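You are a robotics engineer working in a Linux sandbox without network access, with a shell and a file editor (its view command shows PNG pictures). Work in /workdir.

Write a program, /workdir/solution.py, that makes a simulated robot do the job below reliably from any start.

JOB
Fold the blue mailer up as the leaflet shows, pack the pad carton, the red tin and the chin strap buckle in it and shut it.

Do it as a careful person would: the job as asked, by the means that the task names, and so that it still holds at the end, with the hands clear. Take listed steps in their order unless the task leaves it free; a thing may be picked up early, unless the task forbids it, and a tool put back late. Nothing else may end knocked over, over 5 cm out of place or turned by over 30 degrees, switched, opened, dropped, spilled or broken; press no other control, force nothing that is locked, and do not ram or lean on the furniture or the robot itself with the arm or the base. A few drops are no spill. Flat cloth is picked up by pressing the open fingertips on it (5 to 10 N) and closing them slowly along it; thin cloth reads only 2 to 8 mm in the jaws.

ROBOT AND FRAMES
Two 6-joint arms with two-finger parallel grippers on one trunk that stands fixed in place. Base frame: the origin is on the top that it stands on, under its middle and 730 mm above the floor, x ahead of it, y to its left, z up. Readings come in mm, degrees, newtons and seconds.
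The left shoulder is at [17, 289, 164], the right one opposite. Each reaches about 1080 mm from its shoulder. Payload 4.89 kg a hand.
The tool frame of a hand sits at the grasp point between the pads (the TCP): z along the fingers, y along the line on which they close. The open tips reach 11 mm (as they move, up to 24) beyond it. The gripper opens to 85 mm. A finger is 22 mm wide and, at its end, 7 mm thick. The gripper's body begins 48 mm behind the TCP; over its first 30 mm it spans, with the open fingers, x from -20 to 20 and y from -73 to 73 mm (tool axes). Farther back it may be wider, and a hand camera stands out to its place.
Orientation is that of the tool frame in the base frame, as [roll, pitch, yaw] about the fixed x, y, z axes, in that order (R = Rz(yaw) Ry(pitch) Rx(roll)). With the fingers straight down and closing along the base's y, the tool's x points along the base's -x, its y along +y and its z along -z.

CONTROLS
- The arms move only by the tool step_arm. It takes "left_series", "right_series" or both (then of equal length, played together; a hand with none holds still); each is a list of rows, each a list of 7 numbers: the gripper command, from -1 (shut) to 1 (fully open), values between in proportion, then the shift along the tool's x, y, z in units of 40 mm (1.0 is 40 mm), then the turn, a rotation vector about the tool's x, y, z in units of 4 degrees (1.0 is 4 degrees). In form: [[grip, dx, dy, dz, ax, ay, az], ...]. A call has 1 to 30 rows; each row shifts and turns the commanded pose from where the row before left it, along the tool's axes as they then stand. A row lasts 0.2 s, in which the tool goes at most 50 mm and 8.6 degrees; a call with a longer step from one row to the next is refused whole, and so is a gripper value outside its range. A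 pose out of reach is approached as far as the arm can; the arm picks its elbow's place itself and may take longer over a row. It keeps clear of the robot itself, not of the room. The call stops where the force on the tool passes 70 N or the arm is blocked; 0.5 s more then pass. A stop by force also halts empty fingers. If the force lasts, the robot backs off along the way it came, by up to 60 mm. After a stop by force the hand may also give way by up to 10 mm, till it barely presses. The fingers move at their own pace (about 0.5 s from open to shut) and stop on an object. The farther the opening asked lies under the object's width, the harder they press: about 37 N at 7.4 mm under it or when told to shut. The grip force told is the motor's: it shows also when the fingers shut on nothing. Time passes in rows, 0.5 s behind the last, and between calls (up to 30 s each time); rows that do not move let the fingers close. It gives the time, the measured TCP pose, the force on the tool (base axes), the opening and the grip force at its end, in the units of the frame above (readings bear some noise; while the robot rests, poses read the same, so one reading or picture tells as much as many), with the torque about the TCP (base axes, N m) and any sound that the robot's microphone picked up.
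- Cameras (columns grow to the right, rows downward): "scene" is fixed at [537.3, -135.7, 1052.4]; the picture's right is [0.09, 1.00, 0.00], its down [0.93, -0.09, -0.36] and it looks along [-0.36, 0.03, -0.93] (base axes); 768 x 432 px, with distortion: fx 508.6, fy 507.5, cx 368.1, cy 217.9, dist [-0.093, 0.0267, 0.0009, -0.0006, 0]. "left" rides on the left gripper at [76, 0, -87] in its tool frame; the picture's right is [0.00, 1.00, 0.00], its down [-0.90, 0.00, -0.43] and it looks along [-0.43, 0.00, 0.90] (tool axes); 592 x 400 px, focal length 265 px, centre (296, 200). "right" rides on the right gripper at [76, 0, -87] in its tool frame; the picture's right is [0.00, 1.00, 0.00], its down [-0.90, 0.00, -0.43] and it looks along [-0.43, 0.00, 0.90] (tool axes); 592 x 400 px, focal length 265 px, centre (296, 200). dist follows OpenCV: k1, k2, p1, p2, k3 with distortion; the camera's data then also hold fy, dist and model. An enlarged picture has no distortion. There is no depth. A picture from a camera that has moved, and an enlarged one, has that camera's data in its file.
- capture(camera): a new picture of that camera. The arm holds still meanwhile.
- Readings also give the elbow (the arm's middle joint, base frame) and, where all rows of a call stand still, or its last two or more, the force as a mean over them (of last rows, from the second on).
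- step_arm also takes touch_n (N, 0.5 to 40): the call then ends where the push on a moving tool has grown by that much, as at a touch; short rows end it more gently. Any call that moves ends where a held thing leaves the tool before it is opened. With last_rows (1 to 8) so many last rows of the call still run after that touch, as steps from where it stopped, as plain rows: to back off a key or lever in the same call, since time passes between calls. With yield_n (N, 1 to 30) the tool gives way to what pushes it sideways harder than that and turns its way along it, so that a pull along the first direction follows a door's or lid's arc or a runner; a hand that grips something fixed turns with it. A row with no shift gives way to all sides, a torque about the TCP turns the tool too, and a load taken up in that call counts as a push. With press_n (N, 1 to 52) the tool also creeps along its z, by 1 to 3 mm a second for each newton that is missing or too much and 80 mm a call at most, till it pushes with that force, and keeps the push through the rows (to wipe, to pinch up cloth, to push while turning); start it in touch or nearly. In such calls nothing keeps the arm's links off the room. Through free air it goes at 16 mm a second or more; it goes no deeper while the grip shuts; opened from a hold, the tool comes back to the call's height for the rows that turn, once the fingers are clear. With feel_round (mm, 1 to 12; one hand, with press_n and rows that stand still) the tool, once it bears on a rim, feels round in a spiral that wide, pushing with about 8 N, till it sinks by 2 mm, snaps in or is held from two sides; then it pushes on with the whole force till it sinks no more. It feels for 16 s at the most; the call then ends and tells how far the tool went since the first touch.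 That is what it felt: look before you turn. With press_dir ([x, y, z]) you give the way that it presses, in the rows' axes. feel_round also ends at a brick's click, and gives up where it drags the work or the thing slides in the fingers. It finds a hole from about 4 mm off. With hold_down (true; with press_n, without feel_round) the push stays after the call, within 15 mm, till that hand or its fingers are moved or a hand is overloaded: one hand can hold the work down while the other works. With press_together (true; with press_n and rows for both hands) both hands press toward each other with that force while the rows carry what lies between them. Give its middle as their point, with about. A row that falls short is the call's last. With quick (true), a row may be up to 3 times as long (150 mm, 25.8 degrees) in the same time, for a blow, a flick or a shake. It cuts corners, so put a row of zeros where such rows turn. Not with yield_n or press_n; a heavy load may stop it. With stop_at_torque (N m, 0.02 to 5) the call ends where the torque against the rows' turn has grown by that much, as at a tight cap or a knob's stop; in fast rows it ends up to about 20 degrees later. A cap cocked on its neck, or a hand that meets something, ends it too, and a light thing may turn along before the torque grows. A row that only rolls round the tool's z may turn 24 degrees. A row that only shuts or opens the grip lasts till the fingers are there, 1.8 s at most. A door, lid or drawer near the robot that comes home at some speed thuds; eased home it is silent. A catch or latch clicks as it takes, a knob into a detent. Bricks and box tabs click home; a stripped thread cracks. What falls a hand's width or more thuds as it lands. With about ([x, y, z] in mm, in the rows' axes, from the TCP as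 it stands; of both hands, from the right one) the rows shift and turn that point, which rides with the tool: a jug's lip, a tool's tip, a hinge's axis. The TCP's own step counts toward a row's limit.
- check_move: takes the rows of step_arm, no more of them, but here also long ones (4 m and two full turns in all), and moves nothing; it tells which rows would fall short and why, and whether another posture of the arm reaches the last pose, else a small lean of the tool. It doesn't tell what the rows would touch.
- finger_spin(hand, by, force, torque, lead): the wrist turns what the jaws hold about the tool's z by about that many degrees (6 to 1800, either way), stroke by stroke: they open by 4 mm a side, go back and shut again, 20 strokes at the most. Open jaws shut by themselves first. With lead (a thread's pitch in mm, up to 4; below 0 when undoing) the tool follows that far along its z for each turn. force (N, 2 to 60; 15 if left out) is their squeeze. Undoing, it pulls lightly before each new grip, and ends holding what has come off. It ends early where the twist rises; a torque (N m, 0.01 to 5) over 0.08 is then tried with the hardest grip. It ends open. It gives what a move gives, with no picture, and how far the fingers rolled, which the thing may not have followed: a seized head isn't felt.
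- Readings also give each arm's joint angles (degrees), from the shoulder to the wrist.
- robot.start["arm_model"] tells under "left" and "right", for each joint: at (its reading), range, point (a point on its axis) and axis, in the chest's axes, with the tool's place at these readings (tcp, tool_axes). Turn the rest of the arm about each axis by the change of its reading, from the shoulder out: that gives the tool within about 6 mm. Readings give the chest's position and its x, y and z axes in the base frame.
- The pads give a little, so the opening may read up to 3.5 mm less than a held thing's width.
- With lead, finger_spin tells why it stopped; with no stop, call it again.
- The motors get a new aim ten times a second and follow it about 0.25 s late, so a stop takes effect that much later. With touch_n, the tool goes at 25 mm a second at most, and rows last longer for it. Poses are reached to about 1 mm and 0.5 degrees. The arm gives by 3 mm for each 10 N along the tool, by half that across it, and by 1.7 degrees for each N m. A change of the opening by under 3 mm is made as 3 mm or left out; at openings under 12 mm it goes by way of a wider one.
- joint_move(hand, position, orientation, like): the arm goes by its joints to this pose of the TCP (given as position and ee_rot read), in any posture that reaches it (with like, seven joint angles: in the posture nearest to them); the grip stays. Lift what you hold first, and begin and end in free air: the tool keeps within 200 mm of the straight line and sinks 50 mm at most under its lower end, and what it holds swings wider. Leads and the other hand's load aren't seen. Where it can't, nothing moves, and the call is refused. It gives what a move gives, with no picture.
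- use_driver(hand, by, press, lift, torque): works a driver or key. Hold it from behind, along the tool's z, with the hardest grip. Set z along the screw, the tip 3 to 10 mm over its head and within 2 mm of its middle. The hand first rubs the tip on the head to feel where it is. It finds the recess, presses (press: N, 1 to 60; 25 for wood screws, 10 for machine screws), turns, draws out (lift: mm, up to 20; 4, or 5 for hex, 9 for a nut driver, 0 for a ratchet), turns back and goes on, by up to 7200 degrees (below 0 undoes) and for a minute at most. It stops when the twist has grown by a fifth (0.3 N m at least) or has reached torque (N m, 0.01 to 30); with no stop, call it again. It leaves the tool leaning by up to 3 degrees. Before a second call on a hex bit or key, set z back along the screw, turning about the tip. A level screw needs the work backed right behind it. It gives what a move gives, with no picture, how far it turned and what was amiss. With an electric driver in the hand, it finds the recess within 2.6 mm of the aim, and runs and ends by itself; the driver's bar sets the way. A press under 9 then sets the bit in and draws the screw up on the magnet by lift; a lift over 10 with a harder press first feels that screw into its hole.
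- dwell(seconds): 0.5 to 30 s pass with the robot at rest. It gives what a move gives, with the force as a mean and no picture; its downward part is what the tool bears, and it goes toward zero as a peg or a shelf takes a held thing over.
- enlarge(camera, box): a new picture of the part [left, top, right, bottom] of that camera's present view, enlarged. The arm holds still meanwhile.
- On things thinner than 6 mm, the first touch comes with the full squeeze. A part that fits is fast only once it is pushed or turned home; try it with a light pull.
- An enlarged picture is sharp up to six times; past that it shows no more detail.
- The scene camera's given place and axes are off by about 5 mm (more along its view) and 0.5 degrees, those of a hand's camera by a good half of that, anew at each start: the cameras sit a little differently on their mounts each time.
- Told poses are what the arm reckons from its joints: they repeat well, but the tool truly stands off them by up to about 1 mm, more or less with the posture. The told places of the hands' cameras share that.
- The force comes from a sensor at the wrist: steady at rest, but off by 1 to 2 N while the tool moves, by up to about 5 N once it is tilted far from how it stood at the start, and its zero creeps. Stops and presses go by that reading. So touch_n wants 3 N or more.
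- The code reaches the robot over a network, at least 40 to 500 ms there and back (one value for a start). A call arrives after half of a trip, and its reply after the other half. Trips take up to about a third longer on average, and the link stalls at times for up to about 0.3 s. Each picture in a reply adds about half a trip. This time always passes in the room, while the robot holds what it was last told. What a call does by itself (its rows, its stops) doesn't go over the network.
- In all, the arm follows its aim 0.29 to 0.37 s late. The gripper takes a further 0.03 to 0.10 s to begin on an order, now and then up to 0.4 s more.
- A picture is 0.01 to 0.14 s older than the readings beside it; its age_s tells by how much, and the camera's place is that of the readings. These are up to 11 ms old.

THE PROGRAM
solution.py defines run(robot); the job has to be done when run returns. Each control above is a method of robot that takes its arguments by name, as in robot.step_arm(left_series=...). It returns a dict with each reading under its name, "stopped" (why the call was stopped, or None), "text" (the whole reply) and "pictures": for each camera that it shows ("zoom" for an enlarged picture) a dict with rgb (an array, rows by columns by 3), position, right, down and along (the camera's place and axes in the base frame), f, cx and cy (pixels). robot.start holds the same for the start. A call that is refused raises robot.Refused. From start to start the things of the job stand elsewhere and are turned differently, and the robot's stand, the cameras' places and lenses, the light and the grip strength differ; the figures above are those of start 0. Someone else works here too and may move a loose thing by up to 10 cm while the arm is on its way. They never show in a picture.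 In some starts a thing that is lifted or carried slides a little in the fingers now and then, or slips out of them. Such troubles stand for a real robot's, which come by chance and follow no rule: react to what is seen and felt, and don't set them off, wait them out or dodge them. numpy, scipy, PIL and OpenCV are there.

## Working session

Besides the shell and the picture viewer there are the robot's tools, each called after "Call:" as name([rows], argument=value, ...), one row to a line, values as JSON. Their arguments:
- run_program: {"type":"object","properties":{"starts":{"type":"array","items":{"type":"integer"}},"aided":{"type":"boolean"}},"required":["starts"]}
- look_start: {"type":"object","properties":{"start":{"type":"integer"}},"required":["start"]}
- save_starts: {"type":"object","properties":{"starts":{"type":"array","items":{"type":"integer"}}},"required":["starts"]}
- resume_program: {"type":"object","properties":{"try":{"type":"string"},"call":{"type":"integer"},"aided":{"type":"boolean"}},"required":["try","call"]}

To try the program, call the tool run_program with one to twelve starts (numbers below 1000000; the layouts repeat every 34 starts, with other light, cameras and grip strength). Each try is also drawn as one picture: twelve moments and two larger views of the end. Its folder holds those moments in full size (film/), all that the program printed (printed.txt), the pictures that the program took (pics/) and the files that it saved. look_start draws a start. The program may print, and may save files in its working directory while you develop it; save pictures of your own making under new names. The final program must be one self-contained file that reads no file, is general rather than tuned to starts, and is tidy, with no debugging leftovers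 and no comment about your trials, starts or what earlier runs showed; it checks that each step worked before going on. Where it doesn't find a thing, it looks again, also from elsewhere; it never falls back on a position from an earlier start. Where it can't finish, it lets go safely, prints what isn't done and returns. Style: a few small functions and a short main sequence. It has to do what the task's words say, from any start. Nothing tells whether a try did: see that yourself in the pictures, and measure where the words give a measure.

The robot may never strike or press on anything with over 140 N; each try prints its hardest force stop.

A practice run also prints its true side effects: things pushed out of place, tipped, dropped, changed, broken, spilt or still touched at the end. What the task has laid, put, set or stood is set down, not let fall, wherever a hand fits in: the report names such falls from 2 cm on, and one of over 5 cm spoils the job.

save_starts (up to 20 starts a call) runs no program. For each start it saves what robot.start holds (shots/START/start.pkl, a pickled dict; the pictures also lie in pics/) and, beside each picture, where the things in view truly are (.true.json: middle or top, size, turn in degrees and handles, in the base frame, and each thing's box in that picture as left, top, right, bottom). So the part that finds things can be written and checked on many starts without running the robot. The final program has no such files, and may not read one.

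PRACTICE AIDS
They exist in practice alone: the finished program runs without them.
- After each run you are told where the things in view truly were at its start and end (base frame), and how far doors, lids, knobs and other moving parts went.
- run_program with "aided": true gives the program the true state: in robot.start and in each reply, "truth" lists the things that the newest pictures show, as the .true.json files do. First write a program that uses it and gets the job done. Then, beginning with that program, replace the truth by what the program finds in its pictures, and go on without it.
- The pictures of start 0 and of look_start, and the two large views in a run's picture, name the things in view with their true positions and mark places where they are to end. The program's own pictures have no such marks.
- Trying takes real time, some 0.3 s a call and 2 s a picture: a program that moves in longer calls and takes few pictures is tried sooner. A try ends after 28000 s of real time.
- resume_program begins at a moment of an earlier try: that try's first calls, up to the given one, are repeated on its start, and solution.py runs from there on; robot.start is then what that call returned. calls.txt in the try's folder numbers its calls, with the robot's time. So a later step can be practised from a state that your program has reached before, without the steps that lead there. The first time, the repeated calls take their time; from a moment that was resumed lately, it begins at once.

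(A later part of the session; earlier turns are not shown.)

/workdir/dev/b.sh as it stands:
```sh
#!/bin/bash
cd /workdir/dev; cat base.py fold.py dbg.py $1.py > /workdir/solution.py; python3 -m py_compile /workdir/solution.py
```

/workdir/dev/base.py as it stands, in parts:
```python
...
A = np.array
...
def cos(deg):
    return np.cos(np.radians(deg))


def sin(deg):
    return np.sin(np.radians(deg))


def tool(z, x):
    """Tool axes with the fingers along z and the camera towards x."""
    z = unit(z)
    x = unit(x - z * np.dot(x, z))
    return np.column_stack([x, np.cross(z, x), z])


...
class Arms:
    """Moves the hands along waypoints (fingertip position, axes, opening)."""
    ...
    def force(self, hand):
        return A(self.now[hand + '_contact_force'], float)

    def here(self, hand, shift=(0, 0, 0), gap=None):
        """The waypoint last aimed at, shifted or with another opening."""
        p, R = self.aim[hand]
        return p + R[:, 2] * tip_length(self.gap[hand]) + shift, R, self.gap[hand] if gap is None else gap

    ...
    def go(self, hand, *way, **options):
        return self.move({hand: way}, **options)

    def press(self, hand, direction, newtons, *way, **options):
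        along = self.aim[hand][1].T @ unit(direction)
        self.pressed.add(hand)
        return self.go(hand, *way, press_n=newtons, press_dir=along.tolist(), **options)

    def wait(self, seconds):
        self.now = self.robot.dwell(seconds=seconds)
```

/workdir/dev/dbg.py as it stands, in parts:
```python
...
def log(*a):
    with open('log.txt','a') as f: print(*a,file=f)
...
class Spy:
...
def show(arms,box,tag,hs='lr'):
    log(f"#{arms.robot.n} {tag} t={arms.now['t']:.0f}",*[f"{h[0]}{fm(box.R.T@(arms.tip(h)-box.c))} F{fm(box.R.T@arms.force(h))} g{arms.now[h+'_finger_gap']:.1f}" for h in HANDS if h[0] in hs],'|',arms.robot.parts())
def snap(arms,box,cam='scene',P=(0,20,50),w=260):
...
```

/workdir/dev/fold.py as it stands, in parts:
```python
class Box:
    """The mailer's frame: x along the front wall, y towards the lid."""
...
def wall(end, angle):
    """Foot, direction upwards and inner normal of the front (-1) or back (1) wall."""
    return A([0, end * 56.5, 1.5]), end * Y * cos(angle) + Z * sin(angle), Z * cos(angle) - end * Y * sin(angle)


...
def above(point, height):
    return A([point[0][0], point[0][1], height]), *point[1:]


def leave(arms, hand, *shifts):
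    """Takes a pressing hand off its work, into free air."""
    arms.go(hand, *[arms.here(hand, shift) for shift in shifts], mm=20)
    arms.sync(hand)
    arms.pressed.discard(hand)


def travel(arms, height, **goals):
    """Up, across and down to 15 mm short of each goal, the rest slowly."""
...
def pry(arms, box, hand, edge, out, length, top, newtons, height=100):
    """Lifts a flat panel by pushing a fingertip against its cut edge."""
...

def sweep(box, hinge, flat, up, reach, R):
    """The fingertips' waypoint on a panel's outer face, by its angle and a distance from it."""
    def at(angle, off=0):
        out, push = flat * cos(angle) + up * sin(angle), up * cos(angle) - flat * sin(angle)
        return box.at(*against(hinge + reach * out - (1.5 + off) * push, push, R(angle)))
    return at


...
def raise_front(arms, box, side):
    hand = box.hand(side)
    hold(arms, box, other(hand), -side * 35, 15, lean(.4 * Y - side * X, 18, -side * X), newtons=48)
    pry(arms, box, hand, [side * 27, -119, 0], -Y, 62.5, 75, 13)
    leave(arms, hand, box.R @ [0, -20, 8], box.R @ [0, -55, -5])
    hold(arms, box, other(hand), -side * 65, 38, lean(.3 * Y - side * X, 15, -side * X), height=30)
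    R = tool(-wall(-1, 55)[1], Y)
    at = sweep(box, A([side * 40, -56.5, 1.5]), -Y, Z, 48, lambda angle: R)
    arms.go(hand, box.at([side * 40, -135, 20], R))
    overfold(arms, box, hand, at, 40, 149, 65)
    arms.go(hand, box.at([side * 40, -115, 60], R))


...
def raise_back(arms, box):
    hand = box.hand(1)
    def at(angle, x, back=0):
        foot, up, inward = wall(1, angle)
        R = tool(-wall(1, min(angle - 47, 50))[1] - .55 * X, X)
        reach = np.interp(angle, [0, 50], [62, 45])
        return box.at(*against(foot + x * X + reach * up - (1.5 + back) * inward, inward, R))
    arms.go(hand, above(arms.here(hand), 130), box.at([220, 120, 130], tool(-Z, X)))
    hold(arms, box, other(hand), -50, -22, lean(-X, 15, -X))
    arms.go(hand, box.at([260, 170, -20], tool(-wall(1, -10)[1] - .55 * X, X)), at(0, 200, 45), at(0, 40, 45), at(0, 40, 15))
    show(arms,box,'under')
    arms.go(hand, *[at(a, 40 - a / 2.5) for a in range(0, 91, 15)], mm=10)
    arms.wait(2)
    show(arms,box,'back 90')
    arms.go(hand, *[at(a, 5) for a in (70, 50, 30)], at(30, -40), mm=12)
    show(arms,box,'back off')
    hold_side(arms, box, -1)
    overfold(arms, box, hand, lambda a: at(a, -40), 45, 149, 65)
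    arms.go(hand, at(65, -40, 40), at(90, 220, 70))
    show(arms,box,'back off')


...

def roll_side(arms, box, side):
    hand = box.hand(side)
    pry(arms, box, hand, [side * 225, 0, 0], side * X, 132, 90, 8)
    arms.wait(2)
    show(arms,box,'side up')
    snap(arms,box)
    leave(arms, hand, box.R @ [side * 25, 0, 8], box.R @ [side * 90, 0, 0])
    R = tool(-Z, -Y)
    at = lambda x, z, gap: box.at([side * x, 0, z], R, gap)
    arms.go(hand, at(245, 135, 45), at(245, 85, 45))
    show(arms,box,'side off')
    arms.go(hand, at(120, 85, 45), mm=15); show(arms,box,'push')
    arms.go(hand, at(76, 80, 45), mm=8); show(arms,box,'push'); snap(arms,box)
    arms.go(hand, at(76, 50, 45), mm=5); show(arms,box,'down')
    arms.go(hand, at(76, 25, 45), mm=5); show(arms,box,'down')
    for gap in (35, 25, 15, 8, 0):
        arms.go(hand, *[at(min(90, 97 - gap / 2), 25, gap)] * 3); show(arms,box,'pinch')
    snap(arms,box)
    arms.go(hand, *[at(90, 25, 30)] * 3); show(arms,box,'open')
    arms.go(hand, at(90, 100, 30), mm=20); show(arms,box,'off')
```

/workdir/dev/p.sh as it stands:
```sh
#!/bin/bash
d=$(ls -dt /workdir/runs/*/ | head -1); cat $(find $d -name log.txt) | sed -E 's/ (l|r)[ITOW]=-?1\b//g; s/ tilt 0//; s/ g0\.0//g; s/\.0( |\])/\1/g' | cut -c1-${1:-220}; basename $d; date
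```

```bash
cd /workdir; dev/p.sh
```

```text
#7 edge t=16 l[35.2 14.2 4.8] F[1.4 10.8 46.9] r[-26.7 -130.5 0.1] F[-1.7 -14.4 -0.1] | M[175 -87 2] 60 
#12 pry 75 t=22 l[35.1 14.2 4.8] F[1 10.3 46.8] r[-26.9 -81.3 62.4] F[-3.1 -5.4 8.7] | M[175 -87 2] 60 F=78
#20 top t=41 l[64.7 37 4.5] F[0.3 7.7 35.4] r[-39.7 -18.3 29.9] F[0.2 -5.8 4.3] | M[174 -87 2] 59 F=144 lFE=-21 rFE=-21
#21 back t=43 l[64.7 37 4.5] F[0.1 7.8 35.5] r[-40.2 -88.1 39] F[0.4 -0.3 -1.8] | M[174 -87 2] 59 F=84 lFE=-8 rFE=-8
#28 gripped t=58 l[286.3 61.5 170.2] F[-0.1 1 -0.2] r[-30 -59.3 31.3] F[0 -1 0.2] g2.7 | M[174 -87 2] 59 F=85 lFE=-8 rFE=-8
#30 turned t=66 l[-238.2 76.1 170.1] F[-0.8 -0.9 -0.3] r[-29.8 -60 31.2] F[-0.1 0.1 -0.8] g2.7 | M[269 -61 2] -72 F=85 lFE=-8 rFE=-8
#36 under t=87 l[-49.7 -22.3 4.7] F[-6.9 -4 36.2] r[40.2 117.9 -24.2] F[-4.8 2.4 -6.2] | M[269 -61 2] -72 F=80 lFE=-8
#38 back 90 t=94 l[-49.5 -22.3 4.7] F[-6.7 -3.3 36.2] r[4.9 67 46.7] F[-0.1 4.1 -4.8] | M[269 -61 2] -72 B=87 F=80 lFE=-8
#39 back off t=97 l[-49.4 -22.2 4.7] F[-6.8 -3.2 36.7] r[-39.9 106.2 18.6] F[-2.4 1 -5.2] | M[269 -61 2] -72 B=41 F=80 lFE=-8
#45 top t=114 l[-189 0.9 4] F[-5.8 -8.7 43.3] r[-39.6 23.9 33.4] F[0.5 7.9 3.8] | M[268 -62 2] -72 B=143 F=80 lBE=-15 lFE=-8 rBE=-15
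#46 back t=117 l[-189 1 4] F[-5.1 -8.9 43.1] r[-39.3 84.1 37.7] F[-2 1.1 -3.4] | M[268 -62 2] -72 B=81 lBE=-1 lFE=-8 rBE=-1
#47 back off t=120 l[-189 1 4] F[-6.7 -6.9 44.2] r[220.4 135.9 46.6] F[-1 2 -3.5] | M[268 -62 2] -72 lBE=-1 lFE=-8 rBE=-1
#56 top t=142 l[-47.5 -7.3 4.6] F[-6.8 -2.8 35.4] r[63.3 -30.6 40.1] F[1.3 0.4 -0.2] | M[269 -62 2] -72 B=81 F=76 lBE=-1 lFE=-8 rBE=-1 rFE=144
#57 back t=144 l[-47.3 -7.2 4.6] F[-6 -3.1 35.1] r[116.3 -28.9 40.3] F[-0.9 0.6 -0.9] | M[269 -62 2] -72 B=81 F=76 lBE=-1 lFE=-8 rBE=-1 rFE=84
#58 ear off t=145 l[-47.3 -7.2 4.6] F[-6.2 -2.6 34.8] r[126.4 -29.6 99.3] F[-0.2 1.3 -1.5] | M[269 -62 2] -72 B=81 F=76 lBE=-1 lFE=-8 rBE=-1 rFE=84
#63 top t=162 l[-47.1 -7.3 4.6] F[-5.4 -2.3 34.6] r[62.6 28.7 40.2] F[0 0.4 -1.3] | M[269 -63 2] -72 B=75 F=76 lBE=-1 lFE=-8 rBE=141 rFE=84
#64 back t=165 l[-47.1 -7.3 4.6] F[-5.1 -2.4 34.7] r[111.3 26.1 40.3] F[-1.4 0.8 -1.1] | M[269 -63 2] -72 B=74 F=76 lBE=-1 lFE=-8 rBE=82 rFE=84
#65 ear off t=166 l[-47.1 -7.3 4.6] F[-5.5 -1.9 35] r[125.6 13.6 96.9] F[-0.5 0.6 -1.3] | M[269 -63 2] -72 B=74 F=76 lBE=-1 lFE=-8 rBE=82 rFE=84
#75 top t=193 l[-63 -30.3 40.2] F[-2.1 0.5 0.5] r[48.6 -7.6 5.1] F[-0.3 -5.9 33.5] | M[269 -62 2] -72 B=74 F=76 lBE=-1 lFE=144 rBE=82 rFE=84
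#76 back t=195 l[-116.4 -28.7 40.5] F[-0.1 -0.4 -0.5] r[48.6 -7.5 5.1] F[-0.1 -6.3 33.2] | M[270 -62 2] -72 B=74 F=76 lBE=-1 lFE=84 rBE=82 rFE=84
#77 ear off t=196 l[-127.1 -28.9 99.5] F[-1.1 -0.4 -1.2] r[48.6 -7.5 5.1] F[0.5 -5.5 33.4] | M[270 -62 2] -72 B=74 F=76 lBE=-1 lFE=84 rBE=82 rFE=84
#82 top t=213 l[-63.7 29.5 40] F[-2 -0.4 -0.5] r[48.6 -6.8 4.8] F[-0.2 -4.4 32.9] | M[270 -62 2] -72 B=76 F=76 lBE=141 lFE=84 rBE=82 rFE=84
#83 back t=216 l[-112.4 27.5 40.6] F[-1.4 -0.3 -0.2] r[48.6 -6.7 4.8] F[0.6 -5.8 36.3] | M[270 -62 2] -72 B=74 F=76 lBE=82 lFE=84 rBE=82 rFE=84
#84 ear off t=217 l[-127.3 14.5 96.8] F[-1.6 -0.8 -1.1] r[48.6 -6.6 4.8] F[0.8 -5.9 36] | M[270 -62 2] -72 B=74 F=76 lBE=82 lFE=84 rBE=82 rFE=84
#86 snap M[270 -62 2] -72 B=74 F=76 lFE=84 rBE=82 rFE=84
#90 edge t=228 l[-234.7 0.6 -0.4] F[-8 -0.9 2.5] r[49.3 -7.7 4.8] F[1.1 -4.5 35.6] | M[270 -62 2] -72 B=74 F=76 rBE=82 rFE=84
#96 pry 90 t=236 l[-91 0.9 112.4] F[-1.3 -0.3 -0.7] r[49.3 -7.6 5] F[0.8 -4.1 35.7] | M[270 -62 2] -72 B=74 F=76 lBE=82 lFE=84 rBE=82 rFE=84
022_start0
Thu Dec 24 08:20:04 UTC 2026
```

```bash
cd /workdir; cat > dev/e7.py <<'EOF'
def run(robot):
    robot=Spy(robot); arms=Arms(robot); box=Box((174,-87),59.3); hand='right'; side=-1
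    arms.pressed={'left'}
    R=tool(-Z,-X)
    def at(a,s):  # pad touches at r=50; s=+1: pushes inward
        foot, up, inward = wall(-1, a)
        p=foot+side*40*X+50*up-s*1.5*inward+s*Y*20
        return box.at(p,R,40)
    mid=box.at([-40,-66,50],R,40)
    arms.go(hand, arms.here(hand,50*Z), above(mid,100), mid)
    def F():
        arms.wait(1); return robot.T['blue mailer front wall']['now'], (box.R.T@arms.force(hand))[1]
    f0=F()[1]; log('rest',F())
    for a,s in((80,-1),(75,-1),(70,-1),(90,1),(95,1),(100,1),(65,-1),(95,1),(105,1),(115,1),(75,-1),(55,-1),(95,1),(110,1)):
        arms.go(hand,at(a,s),mm=5); x=F(); arms.go(hand,mid,mm=5); y=F()
        log(a,s,'loaded',x[0],round(x[1]-f0,1),'rest',y[0],round(y[1]-f0,1))
    arms.wait(20); log(F())
EOF
dev/b.sh e7
```

```text
(no output)
```

Call:
resume_program(try="022_start0", call=22, aided=true)

```text
start 0: the program ran to its end; ended at 180 s after 61 calls; force stops 0; side effects: spares box is still touched; picture: runs/023_start0/film.png
truly, at the start (base frame, mm): blue mailer middle [175.0, -87.0, 2.0], turned 60.0 degrees; pad carton middle [214.0, -429.0, 9.0], turned 128.0 degrees; blue mailer inside top [171.0, -85.0, 3.0], turned 60.0 degrees; red tin middle [255.0, 253.0, 9.0], turned 139.0 degrees; chin strap buckle middle [161.0, 295.0, 8.0], turned -29.0 degrees; vice screw bar middle [380.0, 428.0, 216.0], turned to -0.0 degrees (shut 0.0, open 200.0); blue mailer right inner wall middle [272.0, 81.0, 2.0], turned to 0.0 degrees (shut 90.0, open 0.0); blue mailer right front ear middle [307.0, -31.0, 2.0], turned to -0.0 degrees (shut 90.0, open 0.0); blue mailer right wall top middle [255.0, 51.0, 2.0], turned to 0.0 degrees (shut 90.0, open 0.0); vice jaw middle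 [380.0, 502.0, 240.0], slid to -0.0 (shut 0.0, open 80.0); blue mailer right outer wall middle [237.0, 21.0, 2.0], turned to -0.0 degrees (shut 90.0, open 0.0)
truly, at the end (base frame, mm): blue mailer middle [174.0, -88.0, 2.0], turned 59.0 degrees; pad carton middle [214.0, -429.0, 9.0], turned 128.0 degrees; blue mailer inside top [171.0, -86.0, 3.0], turned 59.0 degrees; red tin middle [255.0, 253.0, 9.0], turned 139.0 degrees; chin strap buckle middle [161.0, 295.0, 8.0], turned -29.0 degrees; blue mailer front wall middle [226.0, -119.0, 33.0], turned to 84.0 degrees (shut 90.0, open 0.0); blue mailer right back ear middle [160.0, 55.0, 2.0], turned to 0.1 degrees (shut 90.0, open 0.0); blue mailer right outer wall middle [239.0, 18.0, 2.0], turned to 0.1 degrees (shut 90.0, open 0.0); blue mailer left front ear middle [169.0, -219.0, 31.0], turned to -8.1 degrees (shut 90.0, open 0.0); blue mailer back wall middle [99.0, -43.0, 2.0], turned to 0.1 degrees (shut 90.0, open 0.0); blue mailer right wall top middle [257.0, 48.0, 2.0], turned to -0.0 degrees (shut 90.0, open 0.0); blue mailer right front ear middle [288.0, -23.0, 31.0], turned to -8.0 degrees (shut 90.0, open 0.0); blue mailer left outer wall middle [110.0, -195.0, 2.0], turned to -0.0 degrees (shut 90.0, open 0.0); blue mailer right inner wall middle [275.0, 78.0, 2.0], turned to -0.0 degrees (shut 90.0, open 0.0); blue mailer right lid wing middle [80.0, 92.0, 2.0], turned to 0.0 degrees (shut 90.0, open 0.0); blue mailer left wall top middle [91.0, -225.0, 2.0], turned to -0.0 degrees (shut 90.0, open 0.0)
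truly, parts that move: vice screw bar turns from 0 (shut) to 200 (open) degrees: -0 at the start, -0 to -0 on the way, -0 at the end; blue mailer right inner wall turns from 90 (shut) to 0 (open) degrees: 0 at the start, 0 to 0 on the way, -0 at the end; blue mailer right front ear turns from 90 (shut) to 0 (open) degrees: -0 at the start, -21.4 to -0 on the way, -8 at the end; blue mailer right wall top turns from 90 (shut) to 0 (open) degrees: 0 at the start, 0 to 0 on the way, -0 at the end; vice jaw slides from 0 (shut) to 80 (open) mm: -0 at the start, -0 to -0 on the way, -0 at the end; blue mailer right outer wall turns from 90 (shut) to 0 (open) degrees: -0 at the start, -0 to 0.1 on the way, 0.1 at the end; blue mailer back wall turns from 90 (shut) to 0 (open) degrees: -0 at the start, -0 to 0.1 on the way, 0.1 at the end; blue mailer right back ear turns from 90 (shut) to 0 (open) degrees: 0 at the start, 0 to 0.1 on the way, 0.1 at the end
```

```bash
cd /workdir; dev/p.sh
```

```text
rest (84.0, np.float64(0.36274848758464223))
80 -1 loaded 81 0.5 rest 81 0.7
75 -1 loaded 75.5 0.4 rest 75.5 0.3
70 -1 loaded 70.9 -0.3 rest 70.9 0.2
90 1 loaded 90.8 -0.7 rest 84 -0.4
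95 1 loaded 95.1 -0.3 rest 84 0.1
100 1 loaded 99.8 -0.7 rest 84 0.6
65 -1 loaded 66.9 0.8 rest 67 -0.1
95 1 loaded 94.9 -1.4 rest 84 0.4
105 1 loaded 105.6 -1 rest 84 0.6
115 1 loaded 114.6 -2 rest 84 0.0
75 -1 loaded 75.9 -0 rest 75.9 -0.5
55 -1 loaded 57.2 0.9 rest 67 -0.2
95 1 loaded 95.1 -1.3 rest 84 0.0
110 1 loaded 109.6 -1.6 rest 84 1.1
(84.0, np.float64(0.5911416787416958))
023_start0
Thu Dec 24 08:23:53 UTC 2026
```

```bash
cd /workdir; cat > dev/e7.py <<'EOF'
def run(robot):
    robot=Spy(robot); arms=Arms(robot); box=Box((270,-62),-72); hand='left'; side=-1
    arms.pressed={'right'}
    out=-X; length=132
    arc = lambda a: box.R @ (out * cos(a) + Z * sin(a)) * length
    show(arms,box,'edge','l')
    for a in range(0, 45, 15):
        way = [arms.here(hand, arc(b) - arc(a)) for b in range(a + 5, a + 16, 5)]
        for w in way:
            arms.press(hand, -arc(a + 5), 8, w); show(arms,box,str(a),'l')
    snap(arms,box,'left')
EOF
dev/b.sh e7; sed -n 88,97p runs/022_start0/calls.txt
```

```text
88 224.7 s step_arm
89 226.3 s step_arm
90 227.8 s step_arm
91 229.2 s step_arm
92 230.6 s step_arm
93 232.1 s step_arm
94 233.4 s step_arm
95 234.8 s step_arm
96 236.1 s step_arm
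```

Call:
resume_program(try="022_start0", call=90, aided=true)

```text
start 0: the program ran to its end; ended at 237 s after 10 calls; force stops 0; side effects: spares box is still touched; picture: runs/024_start0/film.png
truly, at the start (base frame, mm): blue mailer middle [175.0, -87.0, 2.0], turned 60.0 degrees; pad carton middle [214.0, -429.0, 9.0], turned 128.0 degrees; blue mailer inside top [171.0, -85.0, 3.0], turned 60.0 degrees; red tin middle [255.0, 253.0, 9.0], turned 139.0 degrees; chin strap buckle middle [161.0, 295.0, 8.0], turned -29.0 degrees; vice screw bar middle [380.0, 428.0, 216.0], turned to -0.0 degrees (shut 0.0, open 200.0); blue mailer right inner wall middle [272.0, 81.0, 2.0], turned to 0.0 degrees (shut 90.0, open 0.0); blue mailer right front ear middle [307.0, -31.0, 2.0], turned to -0.0 degrees (shut 90.0, open 0.0); blue mailer right wall top middle [255.0, 51.0, 2.0], turned to 0.0 degrees (shut 90.0, open 0.0); vice jaw middle [380.0, 502.0, 240.0], slid to -0.0 (shut 0.0, open 80.0); blue mailer right outer wall middle [237.0, 21.0, 2.0], turned to -0.0 degrees (shut 90.0, open 0.0)
truly, at the end (base frame, mm): blue mailer middle [270.0, -62.0, 2.0], turned -72.0 degrees; pad carton middle [214.0, -429.0, 9.0], turned 128.0 degrees; blue mailer inside top [274.0, -61.0, 3.0], turned -72.0 degrees; red tin middle [255.0, 253.0, 9.0], turned 139.0 degrees; chin strap buckle middle [161.0, 295.0, 8.0], turned -29.0 degrees; blue mailer right front ear middle [261.0, -162.0, 37.0], turned to 84.2 degrees (shut 90.0, open 0.0); blue mailer right back ear middle [338.0, -138.0, 37.0], turned to 82.3 degrees (shut 90.0, open 0.0); blue mailer right outer wall middle [309.0, -181.0, 2.0], turned to 0.1 degrees (shut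 90.0, open 0.0); blue mailer front wall middle [209.0, -82.0, 32.0], turned to 75.6 degrees (shut 90.0, open 0.0); blue mailer back wall middle [332.0, -42.0, 32.0], turned to 74.2 degrees (shut 90.0, open 0.0); blue mailer right wall top middle [320.0, -214.0, 2.0], turned to -0.0 degrees (shut 90.0, open 0.0); blue mailer left inner wall middle [210.0, 122.0, 2.0], turned to -0.5 degrees (shut 90.0, open 0.0); blue mailer left wall top middle [221.0, 90.0, 2.0], turned to -0.9 degrees (shut 90.0, open 0.0); blue mailer left lid wing middle [322.0, 65.0, 115.0], turned to 0.1 degrees (shut 90.0, open 0.0); blue mailer left outer wall middle [231.0, 57.0, 2.0], turned to 0.7 degrees (shut 90.0, open 0.0); blue mailer left back ear middle [280.0, 39.0, 37.0], turned to 82.0 degrees (shut 90.0, open 0.0)
truly, parts that move: vice screw bar turns from 0 (shut) to 200 (open) degrees: -0 at the start, -0 to -0 on the way, -0 at the end; blue mailer right inner wall turns from 90 (shut) to 0 (open) degrees: 0 at the start, 0 to 0 on the way, -0 at the end; blue mailer right front ear turns from 90 (shut) to 0 (open) degrees: -0 at the start, -8.3 to 144.3 on the way, 84.2 at the end; blue mailer right wall top turns from 90 (shut) to 0 (open) degrees: 0 at the start, 0 to 0 on the way, -0 at the end; vice jaw slides from 0 (shut) to 80 (open) mm: -0 at the start, -0 to -0 on the way, -0 at the end; blue mailer right outer wall turns from 90 (shut) to 0 (open) degrees: -0 at the start, -0 to 0.2 on the way, 0.1 at the end; blue mailer right back ear turns from 90 (shut) to 0 (open) degrees: 0.1 at the start, -14.6 to 141.4 on the way, 82.3 at the end; blue mailer back wall turns from 90 (shut) to 0 (open) degrees: 0.1 at the start, 0 to 143.1 on the way, 74.2 at the end
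```

```bash
cd /workdir; dev/p.sh
```

```text
#0 edge t=228 l[-234.7 0.5 -0.2] F[-8 -0.9 2.5] | M[270 -62 2] -72 B=74 F=76 rBE=82 rFE=84
#1 0 t=229 l[-234.2 0.7 9.8] F[-7.1 -0.8 0.8] | M[270 -62 2] -72 B=74 F=76 lI=2 lO=3 lT=2 rBE=82 rFE=84
#2 0 t=230 l[-232.3 0.5 22.6] F[-5.8 0.6 -0.7] | M[270 -62 2] -72 B=74 F=76 lI=6 lO=4 lT=6 rBE=82 rFE=84
#3 0 t=231 l[-229.3 0.3 35.3] F[-3.9 -0.4 -0.4] | M[270 -62 2] -72 B=74 F=76 lI=8 lO=8 lT=8 rBE=82 rFE=84
#4 15 t=232 l[-225.1 0.3 45.4] F[-3.5 -1.5 0.3] | M[270 -62 2] -72 B=74 F=76 lI=10 lO=11 lT=10 rBE=82 rFE=84
#5 15 t=233 l[-219.4 0.2 57.1] F[-1.1 -0.1 -0.7] | M[270 -62 2] -72 B=74 F=76 lBE=82 rBE=82 rFE=84
#6 15 t=234 l[-215.1 0.3 66] F[-0.9 -0.4 -0.3] | M[270 -62 2] -72 B=74 F=76 lBE=82 rBE=82 rFE=84
#7 30 t=234 l[-207.9 0.6 75.5] F[-1.8 -0.6 -1.1] | M[270 -62 2] -72 B=74 F=76 lBE=82 rBE=82 rFE=84
#8 30 t=235 l[-200 -0.1 84.1] F[-0.9 -0.6 -0.3] | M[270 -62 2] -72 B=74 F=76 lBE=82 rBE=82 rFE=84
#9 30 t=236 l[-193.7 0.3 92.2] F[-1.7 0.6 -1.1] | M[270 -62 2] -72 B=74 F=76 lBE=82 rBE=82 rFE=84
#10 snap M[270 -62 2] -72 B=74 F=76 lBE=82 rBE=82 rFE=84
024_start0
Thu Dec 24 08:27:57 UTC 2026
```

```bash
cd /workdir; python3 - <<'EOF'
s=open('dev/fold.py').read()
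a=s.index('def pry'); b=s.index('def sweep')
s=s[:a]+'''def pry(arms, box, hand, edge, out, length, curl, newtons):
    """Lifts a flat panel by pushing a fingertip against its cut edge."""
    R = tool(-Z, -out)
    start = A(edge) + out * 11
    travel(arms, 100, **{hand: box.at(start + out * 8 + 3 * Z, R)})
    arms.go(hand, box.at(start + out * 7 - 1.1 * Z, R), box.at(start + out * 3 - 1.1 * Z, R), mm=2)
    arms.press(hand, box.R @ -out, newtons, *[arms.here(hand)] * 5)
    show(arms,box,'edge')
    arc = lambda a: box.R @ (out * cos(a) + Z * sin(a)) * (length - curl * sin(1.5 * a))
    for a in range(0, 45, 15):
        arms.press(hand, -arc(a + 5), newtons, *[arms.here(hand, arc(b) - arc(a)) for b in range(a + 3, a + 16, 3)])
        show(arms,box,f'pry {a+15}')
    arms.go(hand, *[arms.here(hand, (arc(a) - arc(45)) * [1, 1, .4]) for a in (55, 65, 75, 83)], mm=12)
    show(arms,box,'pried')


'''+s[b:]
s=s.replace("-Y, 62.5, 75, 13)","-Y, 62.5, 0, 14)")
s=s.replace("side * X, 132, 90, 8)","side * X, 132, 9, 8)")
s=s.replace("40, 149, 65","40, 151, 65").replace("45, 149, 65","45, 152, 65")
s=s.replace('''def roll_side''','''def nudge_walls(arms, box, side):
    """Brings the front and back walls to the inner end of their creases' play."""
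    hand = box.hand(side)
    R = tool(-Z, side * X)
    for end, x, reach, height in ((-1, 75, 45, 100), (1, 128, 128, 185)):
        at = sweep(box, A([side * x, end * 56.5, 1.5]), end * Y, Z, reach, lambda angle: R)
        start = at(90, 5 + reach * .5)
        travel(arms, height, **{hand: start})
        arms.go(hand, at(89), at(89), mm=12)
        show(arms,box,'nudge')
        arms.go(hand, at(90, 30), above(at(90, 30), height))
        show(arms,box,'nudged')


def roll_side''')
open('dev/fold.py','w').write(s)
EOF
cat > dev/e7.py <<'EOF'
def run(robot):
    robot=Spy(robot); arms=Arms(robot); box=Box((270,-62),-72)
    arms.pressed={'right'}
    nudge_walls(arms,box,-1)
    roll_side(arms,box,-1)
    snap(arms,box,'left');snap(arms,box,'right')
EOF
dev/b.sh e7
```

```text
(no output)
```

Call:
resume_program(try="022_start0", call=84, aided=true)

```text
start 0: the program ran to its end; ended at 278 s after 36 calls; force stops 0; side effects: spares box is still touched; picture: runs/025_start0/film.png
truly, at the start (base frame, mm): blue mailer middle [175.0, -87.0, 2.0], turned 60.0 degrees; pad carton middle [214.0, -429.0, 9.0], turned 128.0 degrees; blue mailer inside top [171.0, -85.0, 3.0], turned 60.0 degrees; red tin middle [255.0, 253.0, 9.0], turned 139.0 degrees; chin strap buckle middle [161.0, 295.0, 8.0], turned -29.0 degrees; vice screw bar middle [380.0, 428.0, 216.0], turned to -0.0 degrees (shut 0.0, open 200.0); blue mailer right inner wall middle [272.0, 81.0, 2.0], turned to 0.0 degrees (shut 90.0, open 0.0); blue mailer right front ear middle [307.0, -31.0, 2.0], turned to -0.0 degrees (shut 90.0, open 0.0); blue mailer right wall top middle [255.0, 51.0, 2.0], turned to 0.0 degrees (shut 90.0, open 0.0); vice jaw middle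 [380.0, 502.0, 240.0], slid to -0.0 (shut 0.0, open 80.0); blue mailer right outer wall middle [237.0, 21.0, 2.0], turned to -0.0 degrees (shut 90.0, open 0.0)
truly, at the end (base frame, mm): blue mailer middle [271.0, -62.0, 2.0], turned -72.0 degrees; pad carton middle [214.0, -429.0, 9.0], turned 128.0 degrees; blue mailer inside top [275.0, -61.0, 3.0], turned -72.0 degrees; red tin middle [255.0, 253.0, 9.0], turned 139.0 degrees; chin strap buckle middle [161.0, 295.0, 8.0], turned -29.0 degrees; blue mailer right front ear middle [267.0, -161.0, 34.0], turned to 84.2 degrees (shut 90.0, open 0.0); blue mailer right back ear middle [335.0, -139.0, 35.0], turned to 82.2 degrees (shut 90.0, open 0.0); blue mailer right outer wall middle [310.0, -181.0, 2.0], turned to 0.1 degrees (shut 90.0, open 0.0); blue mailer front wall middle [214.0, -80.0, 33.0], turned to 84.1 degrees (shut 90.0, open 0.0); blue mailer left lid wing middle [310.0, 61.0, 118.0], turned to 1.0 degrees (shut 90.0, open 0.0); blue mailer back wall middle [330.0, -43.0, 33.0], turned to 80.7 degrees (shut 90.0, open 0.0); blue mailer left front ear middle [210.0, 15.0, 34.0], turned to 84.2 degrees (shut 90.0, open 0.0); blue mailer left back ear middle [278.0, 38.0, 35.0], turned to 82.0 degrees (shut 90.0, open 0.0); blue mailer right wall top middle [320.0, -214.0, 2.0], turned to -0.0 degrees (shut 90.0, open 0.0); blue mailer lid middle [343.0, -39.0, 118.0], turned to 0.3 degrees (shut 90.0, open 0.0); blue mailer left outer wall middle [233.0, 57.0, 2.0], turned to 0.5 degrees (shut 90.0, open 0.0)
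truly, parts that move: vice screw bar turns from 0 (shut) to 200 (open) degrees: -0 at the start, -0 to -0 on the way, -0 at the end; blue mailer right inner wall turns from 90 (shut) to 0 (open) degrees: 0 at the start, 0 to 0 on the way, -0 at the end; blue mailer right front ear turns from 90 (shut) to 0 (open) degrees: -0 at the start, -8.3 to 144.3 on the way, 84.2 at the end; blue mailer right wall top turns from 90 (shut) to 0 (open) degrees: 0 at the start, 0 to 0 on the way, -0 at the end; vice jaw slides from 0 (shut) to 80 (open) mm: -0 at the start, -0 to -0 on the way, -0 at the end; blue mailer right outer wall turns from 90 (shut) to 0 (open) degrees: -0 at the start, -0 to 0.2 on the way, 0.1 at the end; blue mailer right back ear turns from 90 (shut) to 0 (open) degrees: 0.1 at the start, -14.6 to 141.4 on the way, 82.2 at the end; blue mailer back wall turns from 90 (shut) to 0 (open) degrees: 0.1 at the start, 0 to 143.1 on the way, 80.7 at the end
```

```bash
cd /workdir; dev/p.sh | sed -E 's/ r\[[^|]*\|/ |/; s/ rBE=82//; s/ rFE=84//'
```

```text
#3 nudge t=223 l[-75.2 -67.4 45.9] F[-0.7 -6.2 0.5] | M[271 -62 2] -72 B=74 F=92 lBE=82 lFE=84
#4 nudged t=224 l[-75.5 -95.2 99.8] F[-0.7 -0.9 -1] | M[271 -62 2] -72 B=74 F=84 lBE=82 lFE=84
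#7 nudge t=231 l[-128.2 68 129.2] F[-1.3 -0.4 0.3] | M[271 -62 2] -72 B=91 F=84 lBE=82
#8 nudged t=232 l[-128.7 96.1 185.5] F[-1.1 -0.5 -0.8] | M[271 -62 2] -72 B=82 F=84
#12 edge t=243 l[-235.6 0.7 -0.4] F[-3.4 -0.1 3.6] | M[271 -62 2] -72 B=82 F=84
#13 pry 15 t=245 l[-229.5 0.4 31.5] F[-6.1 0.6 0.7] | M[271 -62 2] -72 B=82 F=84 lI=8 lO=5 lT=9
#14 pry 30 t=246 l[-213.8 -0.2 62] F[-1.3 -0.8 -0.6] | M[271 -62 2] -72 B=82 F=84 lI=-2
#15 pry 45 t=248 l[-188.5 0.2 84.3] F[-1.3 -0 -0.3] | M[271 -62 2] -72 B=82 F=84 lBE=82 lI=-2
#16 pried t=251 l[-116.3 -0.6 98.3] F[-2.3 0.4 -0.5] | M[271 -62 2] -72 B=82 F=84 lBE=82 lFE=84
#17 side up t=253 l[-116.5 -0.6 98.3] F[-2 0.3 -0.5] | M[271 -62 2] -72 B=82 F=84 lBE=82 lFE=84
#19 snap M[271 -62 2] -72 B=82 F=84 lBE=82 lFE=84
#21 side off t=259 l[-245.3 0.4 85.8] F[-1.2 -0.7 0.5] g44.7 | M[271 -62 2] -72 B=82 F=84 lI=-2
#22 push t=262 l[-120.1 0.4 85.2] F[-1.3 -1.3 -0.2] g44.7 | M[271 -62 2] -72 B=82 F=84 lBE=82 lFE=84
#23 push t=264 l[-76.6 0.9 80.3] F[-0.4 -0.1 -0.1] g44.7 | M[271 -62 2] -72 B=82 F=84 lBE=82 lFE=84
#24 snap M[271 -62 2] -72 B=82 F=84 lBE=82 lFE=84
#25 down t=266 l[-76.7 0.4 50.4] F[-0.1 -0.8 -0.3] g44.7 | M[271 -62 2] -72 B=82 F=84 lBE=82 lFE=84
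#26 down t=267 l[-76.6 0.2 25.3] F[-1 -0.5 -0.4] g44.7 | M[271 -62 2] -72 B=82 F=84 lBE=82 lFE=84
#27 pinch t=269 l[-80.1 0.7 25.3] F[-0.2 -1 0.1] g34.8 | M[271 -62 2] -72 B=81 F=84 lBE=83 lFE=84
#28 pinch t=270 l[-84.9 0.2 25.6] F[-0.3 -0.4 -0.9] g24.9 | M[271 -62 2] -72 B=81 F=84 lBE=83 lFE=84
#29 pinch t=272 l[-90.6 0.3 25.2] F[-0.2 -0.3 0.6] g14.7 | M[271 -62 2] -72 B=81 F=84 lBE=82 lFE=84
#30 pinch t=273 l[-90.6 0.3 25.3] F[-0.8 -0.4 -0.2] g7.5 | M[271 -62 2] -72 B=81 F=84 lBE=86 lFE=86
#31 pinch t=275 l[-90.6 0.3 25.3] F[-0.1 -0.1 0.4] g3.3 | M[271 -62 2] -72 B=81 F=84 lBE=89 lFE=89
#32 snap M[271 -62 2] -72 B=81 F=84 lBE=89 lFE=89
#33 open t=276 l[-90.6 0.2 25] F[-0.3 -0.7 0.6] g30 | M[271 -62 2] -72 B=81 F=84 lBE=82 lFE=84
#34 off t=278 l[-91 0.3 100.6] F[-0.4 0.1 -0.2] g30 | M[271 -62 2] -72 B=81 F=84 lBE=82 lFE=84
#35 snap M[271 -62 2] -72 B=81 F=84 lBE=82 lFE=84
#36 snap M[271 -62 2] -72 B=81 F=84 lBE=82 lFE=84
025_start0
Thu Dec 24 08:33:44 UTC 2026
```

```bash
cd /workdir; python3 - <<'EOF'
s=open('dev/fold.py').read()
s=s.replace("def pry(arms, box, hand, edge, out, length, curl, newtons):","def pry(arms, box, hand, edge, out, length, newtons):")
s=s.replace(" * (length - curl * sin(1.5 * a))"," * length")
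s=s.replace("-Y, 62.5, 0, 14)","-Y, 62.5, 14)")
s=s.replace("at(89), at(89)","at(87), at(87)")
a=s.index('def roll_side')
s=s[:a]+'''def roll_side(arms, box, side):
    hand = box.hand(side)
    pry(arms, box, hand, [side * 225, 0, 0], side * X, 65, 13)
    arms.wait(2)
    leave(arms, hand, box.R @ [side * 20, 0, 4], box.R @ [side * 85, 0, 0])
    R = tool(-Z, -Y)
    at = lambda x, z, gap: box.at([side * x, 0, z], R, gap)
    arms.go(hand, at(268, 50, 45), at(268, 12, 45))
    show(arms,box,'side off')
    for x,z in ((248,12),(231,38),(212,62),(184,80),(152,85),(120,85),(100,83)):
        arms.go(hand, at(x, z, 45), mm=12); show(arms,box,'push')
    arms.go(hand, at(76, 80, 45), mm=8); show(arms,box,'push'); snap(arms,box)
    arms.go(hand, at(76, 65, 45), mm=5); show(arms,box,'down')
    arms.go(hand, at(76, 50, 45), mm=5); show(arms,box,'down')
    arms.go(hand, at(76, 38, 45), mm=5); show(arms,box,'down')
    arms.go(hand, at(76, 25, 45), mm=5); show(arms,box,'down')
    for gap in (35, 25, 15, 8, 0):
        arms.go(hand, *[at(min(90, 97 - gap / 2), 25, gap)] * 3); show(arms,box,'pinch')
    snap(arms,box)
    arms.go(hand, *[at(90, 25, 30)] * 3); show(arms,box,'open')
    arms.go(hand, at(90, 100, 30), mm=20); show(arms,box,'off')
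'''
open('dev/fold.py','w').write(s)
EOF
cat > dev/e7.py <<'EOF'
def run(robot):
    robot=Spy(robot); arms=Arms(robot); box=Box((271,-62),-72)
    arms.pressed={'right'}
    roll_side(arms,box,-1)
    snap(arms,box,'left');snap(arms,box,'right')
EOF
dev/b.sh e7; sed -n 90,94p runs/025_start0/calls.txt
```

```text
90 228.4 s step_arm
91 230.7 s step_arm
92 232.1 s step_arm
93 238.2 s step_arm
94 239.6 s step_arm
```

Call:
resume_program(try="025_start0", call=92, aided=true)

```text
start 0: the program crashed; ended at 242 s after 3 calls; force stops 1, the hardest at 70 N; side effects: spares box is still touched; picture: runs/026_start0/film.png
truly, at the start (base frame, mm): blue mailer middle [175.0, -87.0, 2.0], turned 60.0 degrees; pad carton middle [214.0, -429.0, 9.0], turned 128.0 degrees; blue mailer inside top [171.0, -85.0, 3.0], turned 60.0 degrees; red tin middle [255.0, 253.0, 9.0], turned 139.0 degrees; chin strap buckle middle [161.0, 295.0, 8.0], turned -29.0 degrees; vice screw bar middle [380.0, 428.0, 216.0], turned to -0.0 degrees (shut 0.0, open 200.0); blue mailer right inner wall middle [272.0, 81.0, 2.0], turned to 0.0 degrees (shut 90.0, open 0.0); blue mailer right front ear middle [307.0, -31.0, 2.0], turned to -0.0 degrees (shut 90.0, open 0.0); blue mailer right wall top middle [255.0, 51.0, 2.0], turned to 0.0 degrees (shut 90.0, open 0.0); vice jaw middle [380.0, 502.0, 240.0], slid to -0.0 (shut 0.0, open 80.0); blue mailer right outer wall middle [237.0, 21.0, 2.0], turned to -0.0 degrees (shut 90.0, open 0.0)
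truly, at the end (base frame, mm): blue mailer middle [271.0, -62.0, 2.0], turned -72.0 degrees; pad carton middle [214.0, -429.0, 9.0], turned 128.0 degrees; blue mailer inside top [275.0, -61.0, 3.0], turned -72.0 degrees; red tin middle [255.0, 253.0, 9.0], turned 139.0 degrees; chin strap buckle middle [161.0, 295.0, 8.0], turned -29.0 degrees; blue mailer right front ear middle [266.0, -161.0, 34.0], turned to 84.2 degrees (shut 90.0, open 0.0); blue mailer left inner wall middle [212.0, 123.0, 2.0], turned to 0.4 degrees (shut 90.0, open 0.0); blue mailer right back ear middle [334.0, -140.0, 35.0], turned to 82.3 degrees (shut 90.0, open 0.0); blue mailer right outer wall middle [309.0, -181.0, 2.0], turned to 0.1 degrees (shut 90.0, open 0.0); blue mailer front wall middle [214.0, -80.0, 33.0], turned to 84.4 degrees (shut 90.0, open 0.0); blue mailer left wall top middle [222.0, 90.0, 2.0], turned to -0.5 degrees (shut 90.0, open 0.0); blue mailer back wall middle [329.0, -43.0, 33.0], turned to 81.5 degrees (shut 90.0, open 0.0); blue mailer right wall top middle [320.0, -214.0, 2.0], turned to -0.0 degrees (shut 90.0, open 0.0); blue mailer left outer wall middle [233.0, 57.0, 2.0], turned to 0.1 degrees (shut 90.0, open 0.0); blue mailer right lid wing middle [373.0, -140.0, 119.0], turned to 0.2 degrees (shut 90.0, open 0.0); blue mailer lid middle [341.0, -39.0, 118.0], turned to 0.3 degrees (shut 90.0, open 0.0)
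truly, parts that move: vice screw bar turns from 0 (shut) to 200 (open) degrees: -0 at the start, -0 to -0 on the way, -0 at the end; blue mailer right inner wall turns from 90 (shut) to 0 (open) degrees: 0 at the start, 0 to 0 on the way, -0 at the end; blue mailer right front ear turns from 90 (shut) to 0 (open) degrees: -0 at the start, -0 to 84.2 on the way, 84.2 at the end; blue mailer right wall top turns from 90 (shut) to 0 (open) degrees: 0 at the start, 0 to 0 on the way, -0 at the end; vice jaw slides from 0 (shut) to 80 (open) mm: -0 at the start, -0 to -0 on the way, -0 at the end; blue mailer right outer wall turns from 90 (shut) to 0 (open) degrees: -0 at the start, -0 to 0.1 on the way, 0.1 at the end; blue mailer right back ear turns from 90 (shut) to 0 (open) degrees: 82.3 at the start, 82.3 to 82.3 on the way, 82.3 at the end; blue mailer front wall turns from 90 (shut) to 0 (open) degrees: 75.6 at the start, 75.6 to 92.4 on the way, 84.4 at the end
Traceback (most recent call last):
  File "solution.py", line 411, in run
    roll_side(arms,box,-1)
    ~~~~~~~~~^^^^^^^^^^^^^
  File "solution.py", line 340, in roll_side
    pry(arms, box, hand, [side * 225, 0, 0], side * X, 65, 13)
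    ~~~^^^^^^^^^^^^^^^^^^^^^^^^^^^^^^^^^^^^^^^^^^^^^^^^^^^^^^^
  File "solution.py", line 226, in pry
    arms.go(hand, box.at(start + out * 7 - 1.1 * Z, R), box.at(start + out * 3 - 1.1 * Z, R), mm=2)
    ~~~~~~~^^^^^^^^^^^^^^^^^^^^^^^^^^^^^^^^^^^^^^^^^^^^^^^^^^^^^^^^^^^^^^^^^^^^^^^^^^^^^^^^^^^^^^^^
  File "solution.py", line 142, in go
    return self.move({hand: way}, **options)
           ~~~~~~~~~^^^^^^^^^^^^^^^^^^^^^^^^
  File "solution.py", line 138, in move
    raise Failed(stopped)
<run_path>.Failed: stopped in row 5 (left hand): the force on the tool passed its limit at 70 N (the readings are from after the stop); the commanded pose is now the measured one
```

```bash
cd /workdir; dev/p.sh | sed -E 's/ r\[[^|]*\|/ |/; s/ rBE=82//; s/ rFE=84//'
```

```text
  STOP 3 stopped in row 5 (left hand): the force on the tool passed its limit at 70 N (the readings are from after the stop); the commanded pose is n
026_start0
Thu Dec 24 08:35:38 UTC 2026
```

```bash
cd /workdir; python3 - <<'EOF'
s=open('dev/fold.py').read()
s=s.replace("""    travel(arms, 100, **{hand: box.at(start + out * 8 + 3 * Z, R)})
    arms.go(hand, box.at(start + out * 7 - 1.1 * Z, R), box.at(start + out * 3 - 1.1 * Z, R), mm=2)
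    arms.press(hand, box.R @ -out, newtons, *[arms.here(hand)] * 5)
""","""    travel(arms, 100, **{hand: box.at(start + out * 8 + 3.5 * Z, R)})
    arms.go(hand, arms.here(hand, -7 * Z), mm=.7, touch_n=4)
    show(arms,box,'table')
    arms.go(hand, arms.here(hand, .4 * Z), arms.here(hand, .4 * Z - box.R @ out * 4), mm=4)
    show(arms,box,'skim')
    arms.press(hand, box.R @ -out, newtons, *[arms.here(hand)] * 7)
""")
open('dev/fold.py','w').write(s)
EOF
dev/b.sh e7
```

```text
(no output)
```

Call:
resume_program(try="025_start0", call=92, aided=true)

```text
start 0: the program ran to its end; ended at 287 s after 36 calls; force stops 0; side effects: spares box is still touched; picture: runs/027_start0/film.png
truly, at the start (base frame, mm): blue mailer middle [175.0, -87.0, 2.0], turned 60.0 degrees; pad carton middle [214.0, -429.0, 9.0], turned 128.0 degrees; blue mailer inside top [171.0, -85.0, 3.0], turned 60.0 degrees; red tin middle [255.0, 253.0, 9.0], turned 139.0 degrees; chin strap buckle middle [161.0, 295.0, 8.0], turned -29.0 degrees; vice screw bar middle [380.0, 428.0, 216.0], turned to -0.0 degrees (shut 0.0, open 200.0); blue mailer right inner wall middle [272.0, 81.0, 2.0], turned to 0.0 degrees (shut 90.0, open 0.0); blue mailer right front ear middle [307.0, -31.0, 2.0], turned to -0.0 degrees (shut 90.0, open 0.0); blue mailer right wall top middle [255.0, 51.0, 2.0], turned to 0.0 degrees (shut 90.0, open 0.0); vice jaw middle [380.0, 502.0, 240.0], slid to -0.0 (shut 0.0, open 80.0); blue mailer right outer wall middle [237.0, 21.0, 2.0], turned to -0.0 degrees (shut 90.0, open 0.0)
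truly, at the end (base frame, mm): blue mailer middle [274.0, -61.0, 2.0], turned -74.0 degrees; pad carton middle [214.0, -429.0, 9.0], turned 128.0 degrees; blue mailer inside top [277.0, -60.0, 3.0], turned -74.0 degrees; red tin middle [255.0, 253.0, 9.0], turned 139.0 degrees; chin strap buckle middle [161.0, 295.0, 8.0], turned -29.0 degrees; blue mailer right front ear middle [266.0, -160.0, 34.0], turned to 84.2 degrees (shut 90.0, open 0.0); blue mailer right back ear middle [335.0, -141.0, 35.0], turned to 82.2 degrees (shut 90.0, open 0.0); blue mailer right outer wall middle [309.0, -181.0, 2.0], turned to 0.1 degrees (shut 90.0, open 0.0); blue mailer front wall middle [216.0, -78.0, 33.0], turned to 83.8 degrees (shut 90.0, open 0.0); blue mailer left lid wing middle [314.0, 60.0, 119.0], turned to 0.9 degrees (shut 90.0, open 0.0); blue mailer back wall middle [332.0, -44.0, 33.0], turned to 81.6 degrees (shut 90.0, open 0.0); blue mailer left front ear middle [214.0, 17.0, 34.0], turned to 84.2 degrees (shut 90.0, open 0.0); blue mailer left back ear middle [282.0, 38.0, 35.0], turned to 82.0 degrees (shut 90.0, open 0.0); blue mailer right wall top middle [319.0, -215.0, 2.0], turned to -0.0 degrees (shut 90.0, open 0.0); blue mailer lid middle [344.0, -41.0, 118.0], turned to 0.2 degrees (shut 90.0, open 0.0); blue mailer left outer wall middle [238.0, 58.0, 2.0], turned to 0.1 degrees (shut 90.0, open 0.0)
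truly, parts that move: vice screw bar turns from 0 (shut) to 200 (open) degrees: -0 at the start, -0 to -0 on the way, -0 at the end; blue mailer right inner wall turns from 90 (shut) to 0 (open) degrees: 0 at the start, 0 to 0 on the way, -0 at the end; blue mailer right front ear turns from 90 (shut) to 0 (open) degrees: -0 at the start, -0 to 84.2 on the way, 84.2 at the end; blue mailer right wall top turns from 90 (shut) to 0 (open) degrees: 0 at the start, 0 to 0 on the way, -0 at the end; vice jaw slides from 0 (shut) to 80 (open) mm: -0 at the start, -0 to -0 on the way, -0 at the end; blue mailer right outer wall turns from 90 (shut) to 0 (open) degrees: -0 at the start, -0 to 0.1 on the way, 0.1 at the end; blue mailer right back ear turns from 90 (shut) to 0 (open) degrees: 82.3 at the start, 82.2 to 82.3 on the way, 82.2 at the end; blue mailer front wall turns from 90 (shut) to 0 (open) degrees: 84.4 at the start, 83.8 to 84.4 on the way, 83.8 at the end
```

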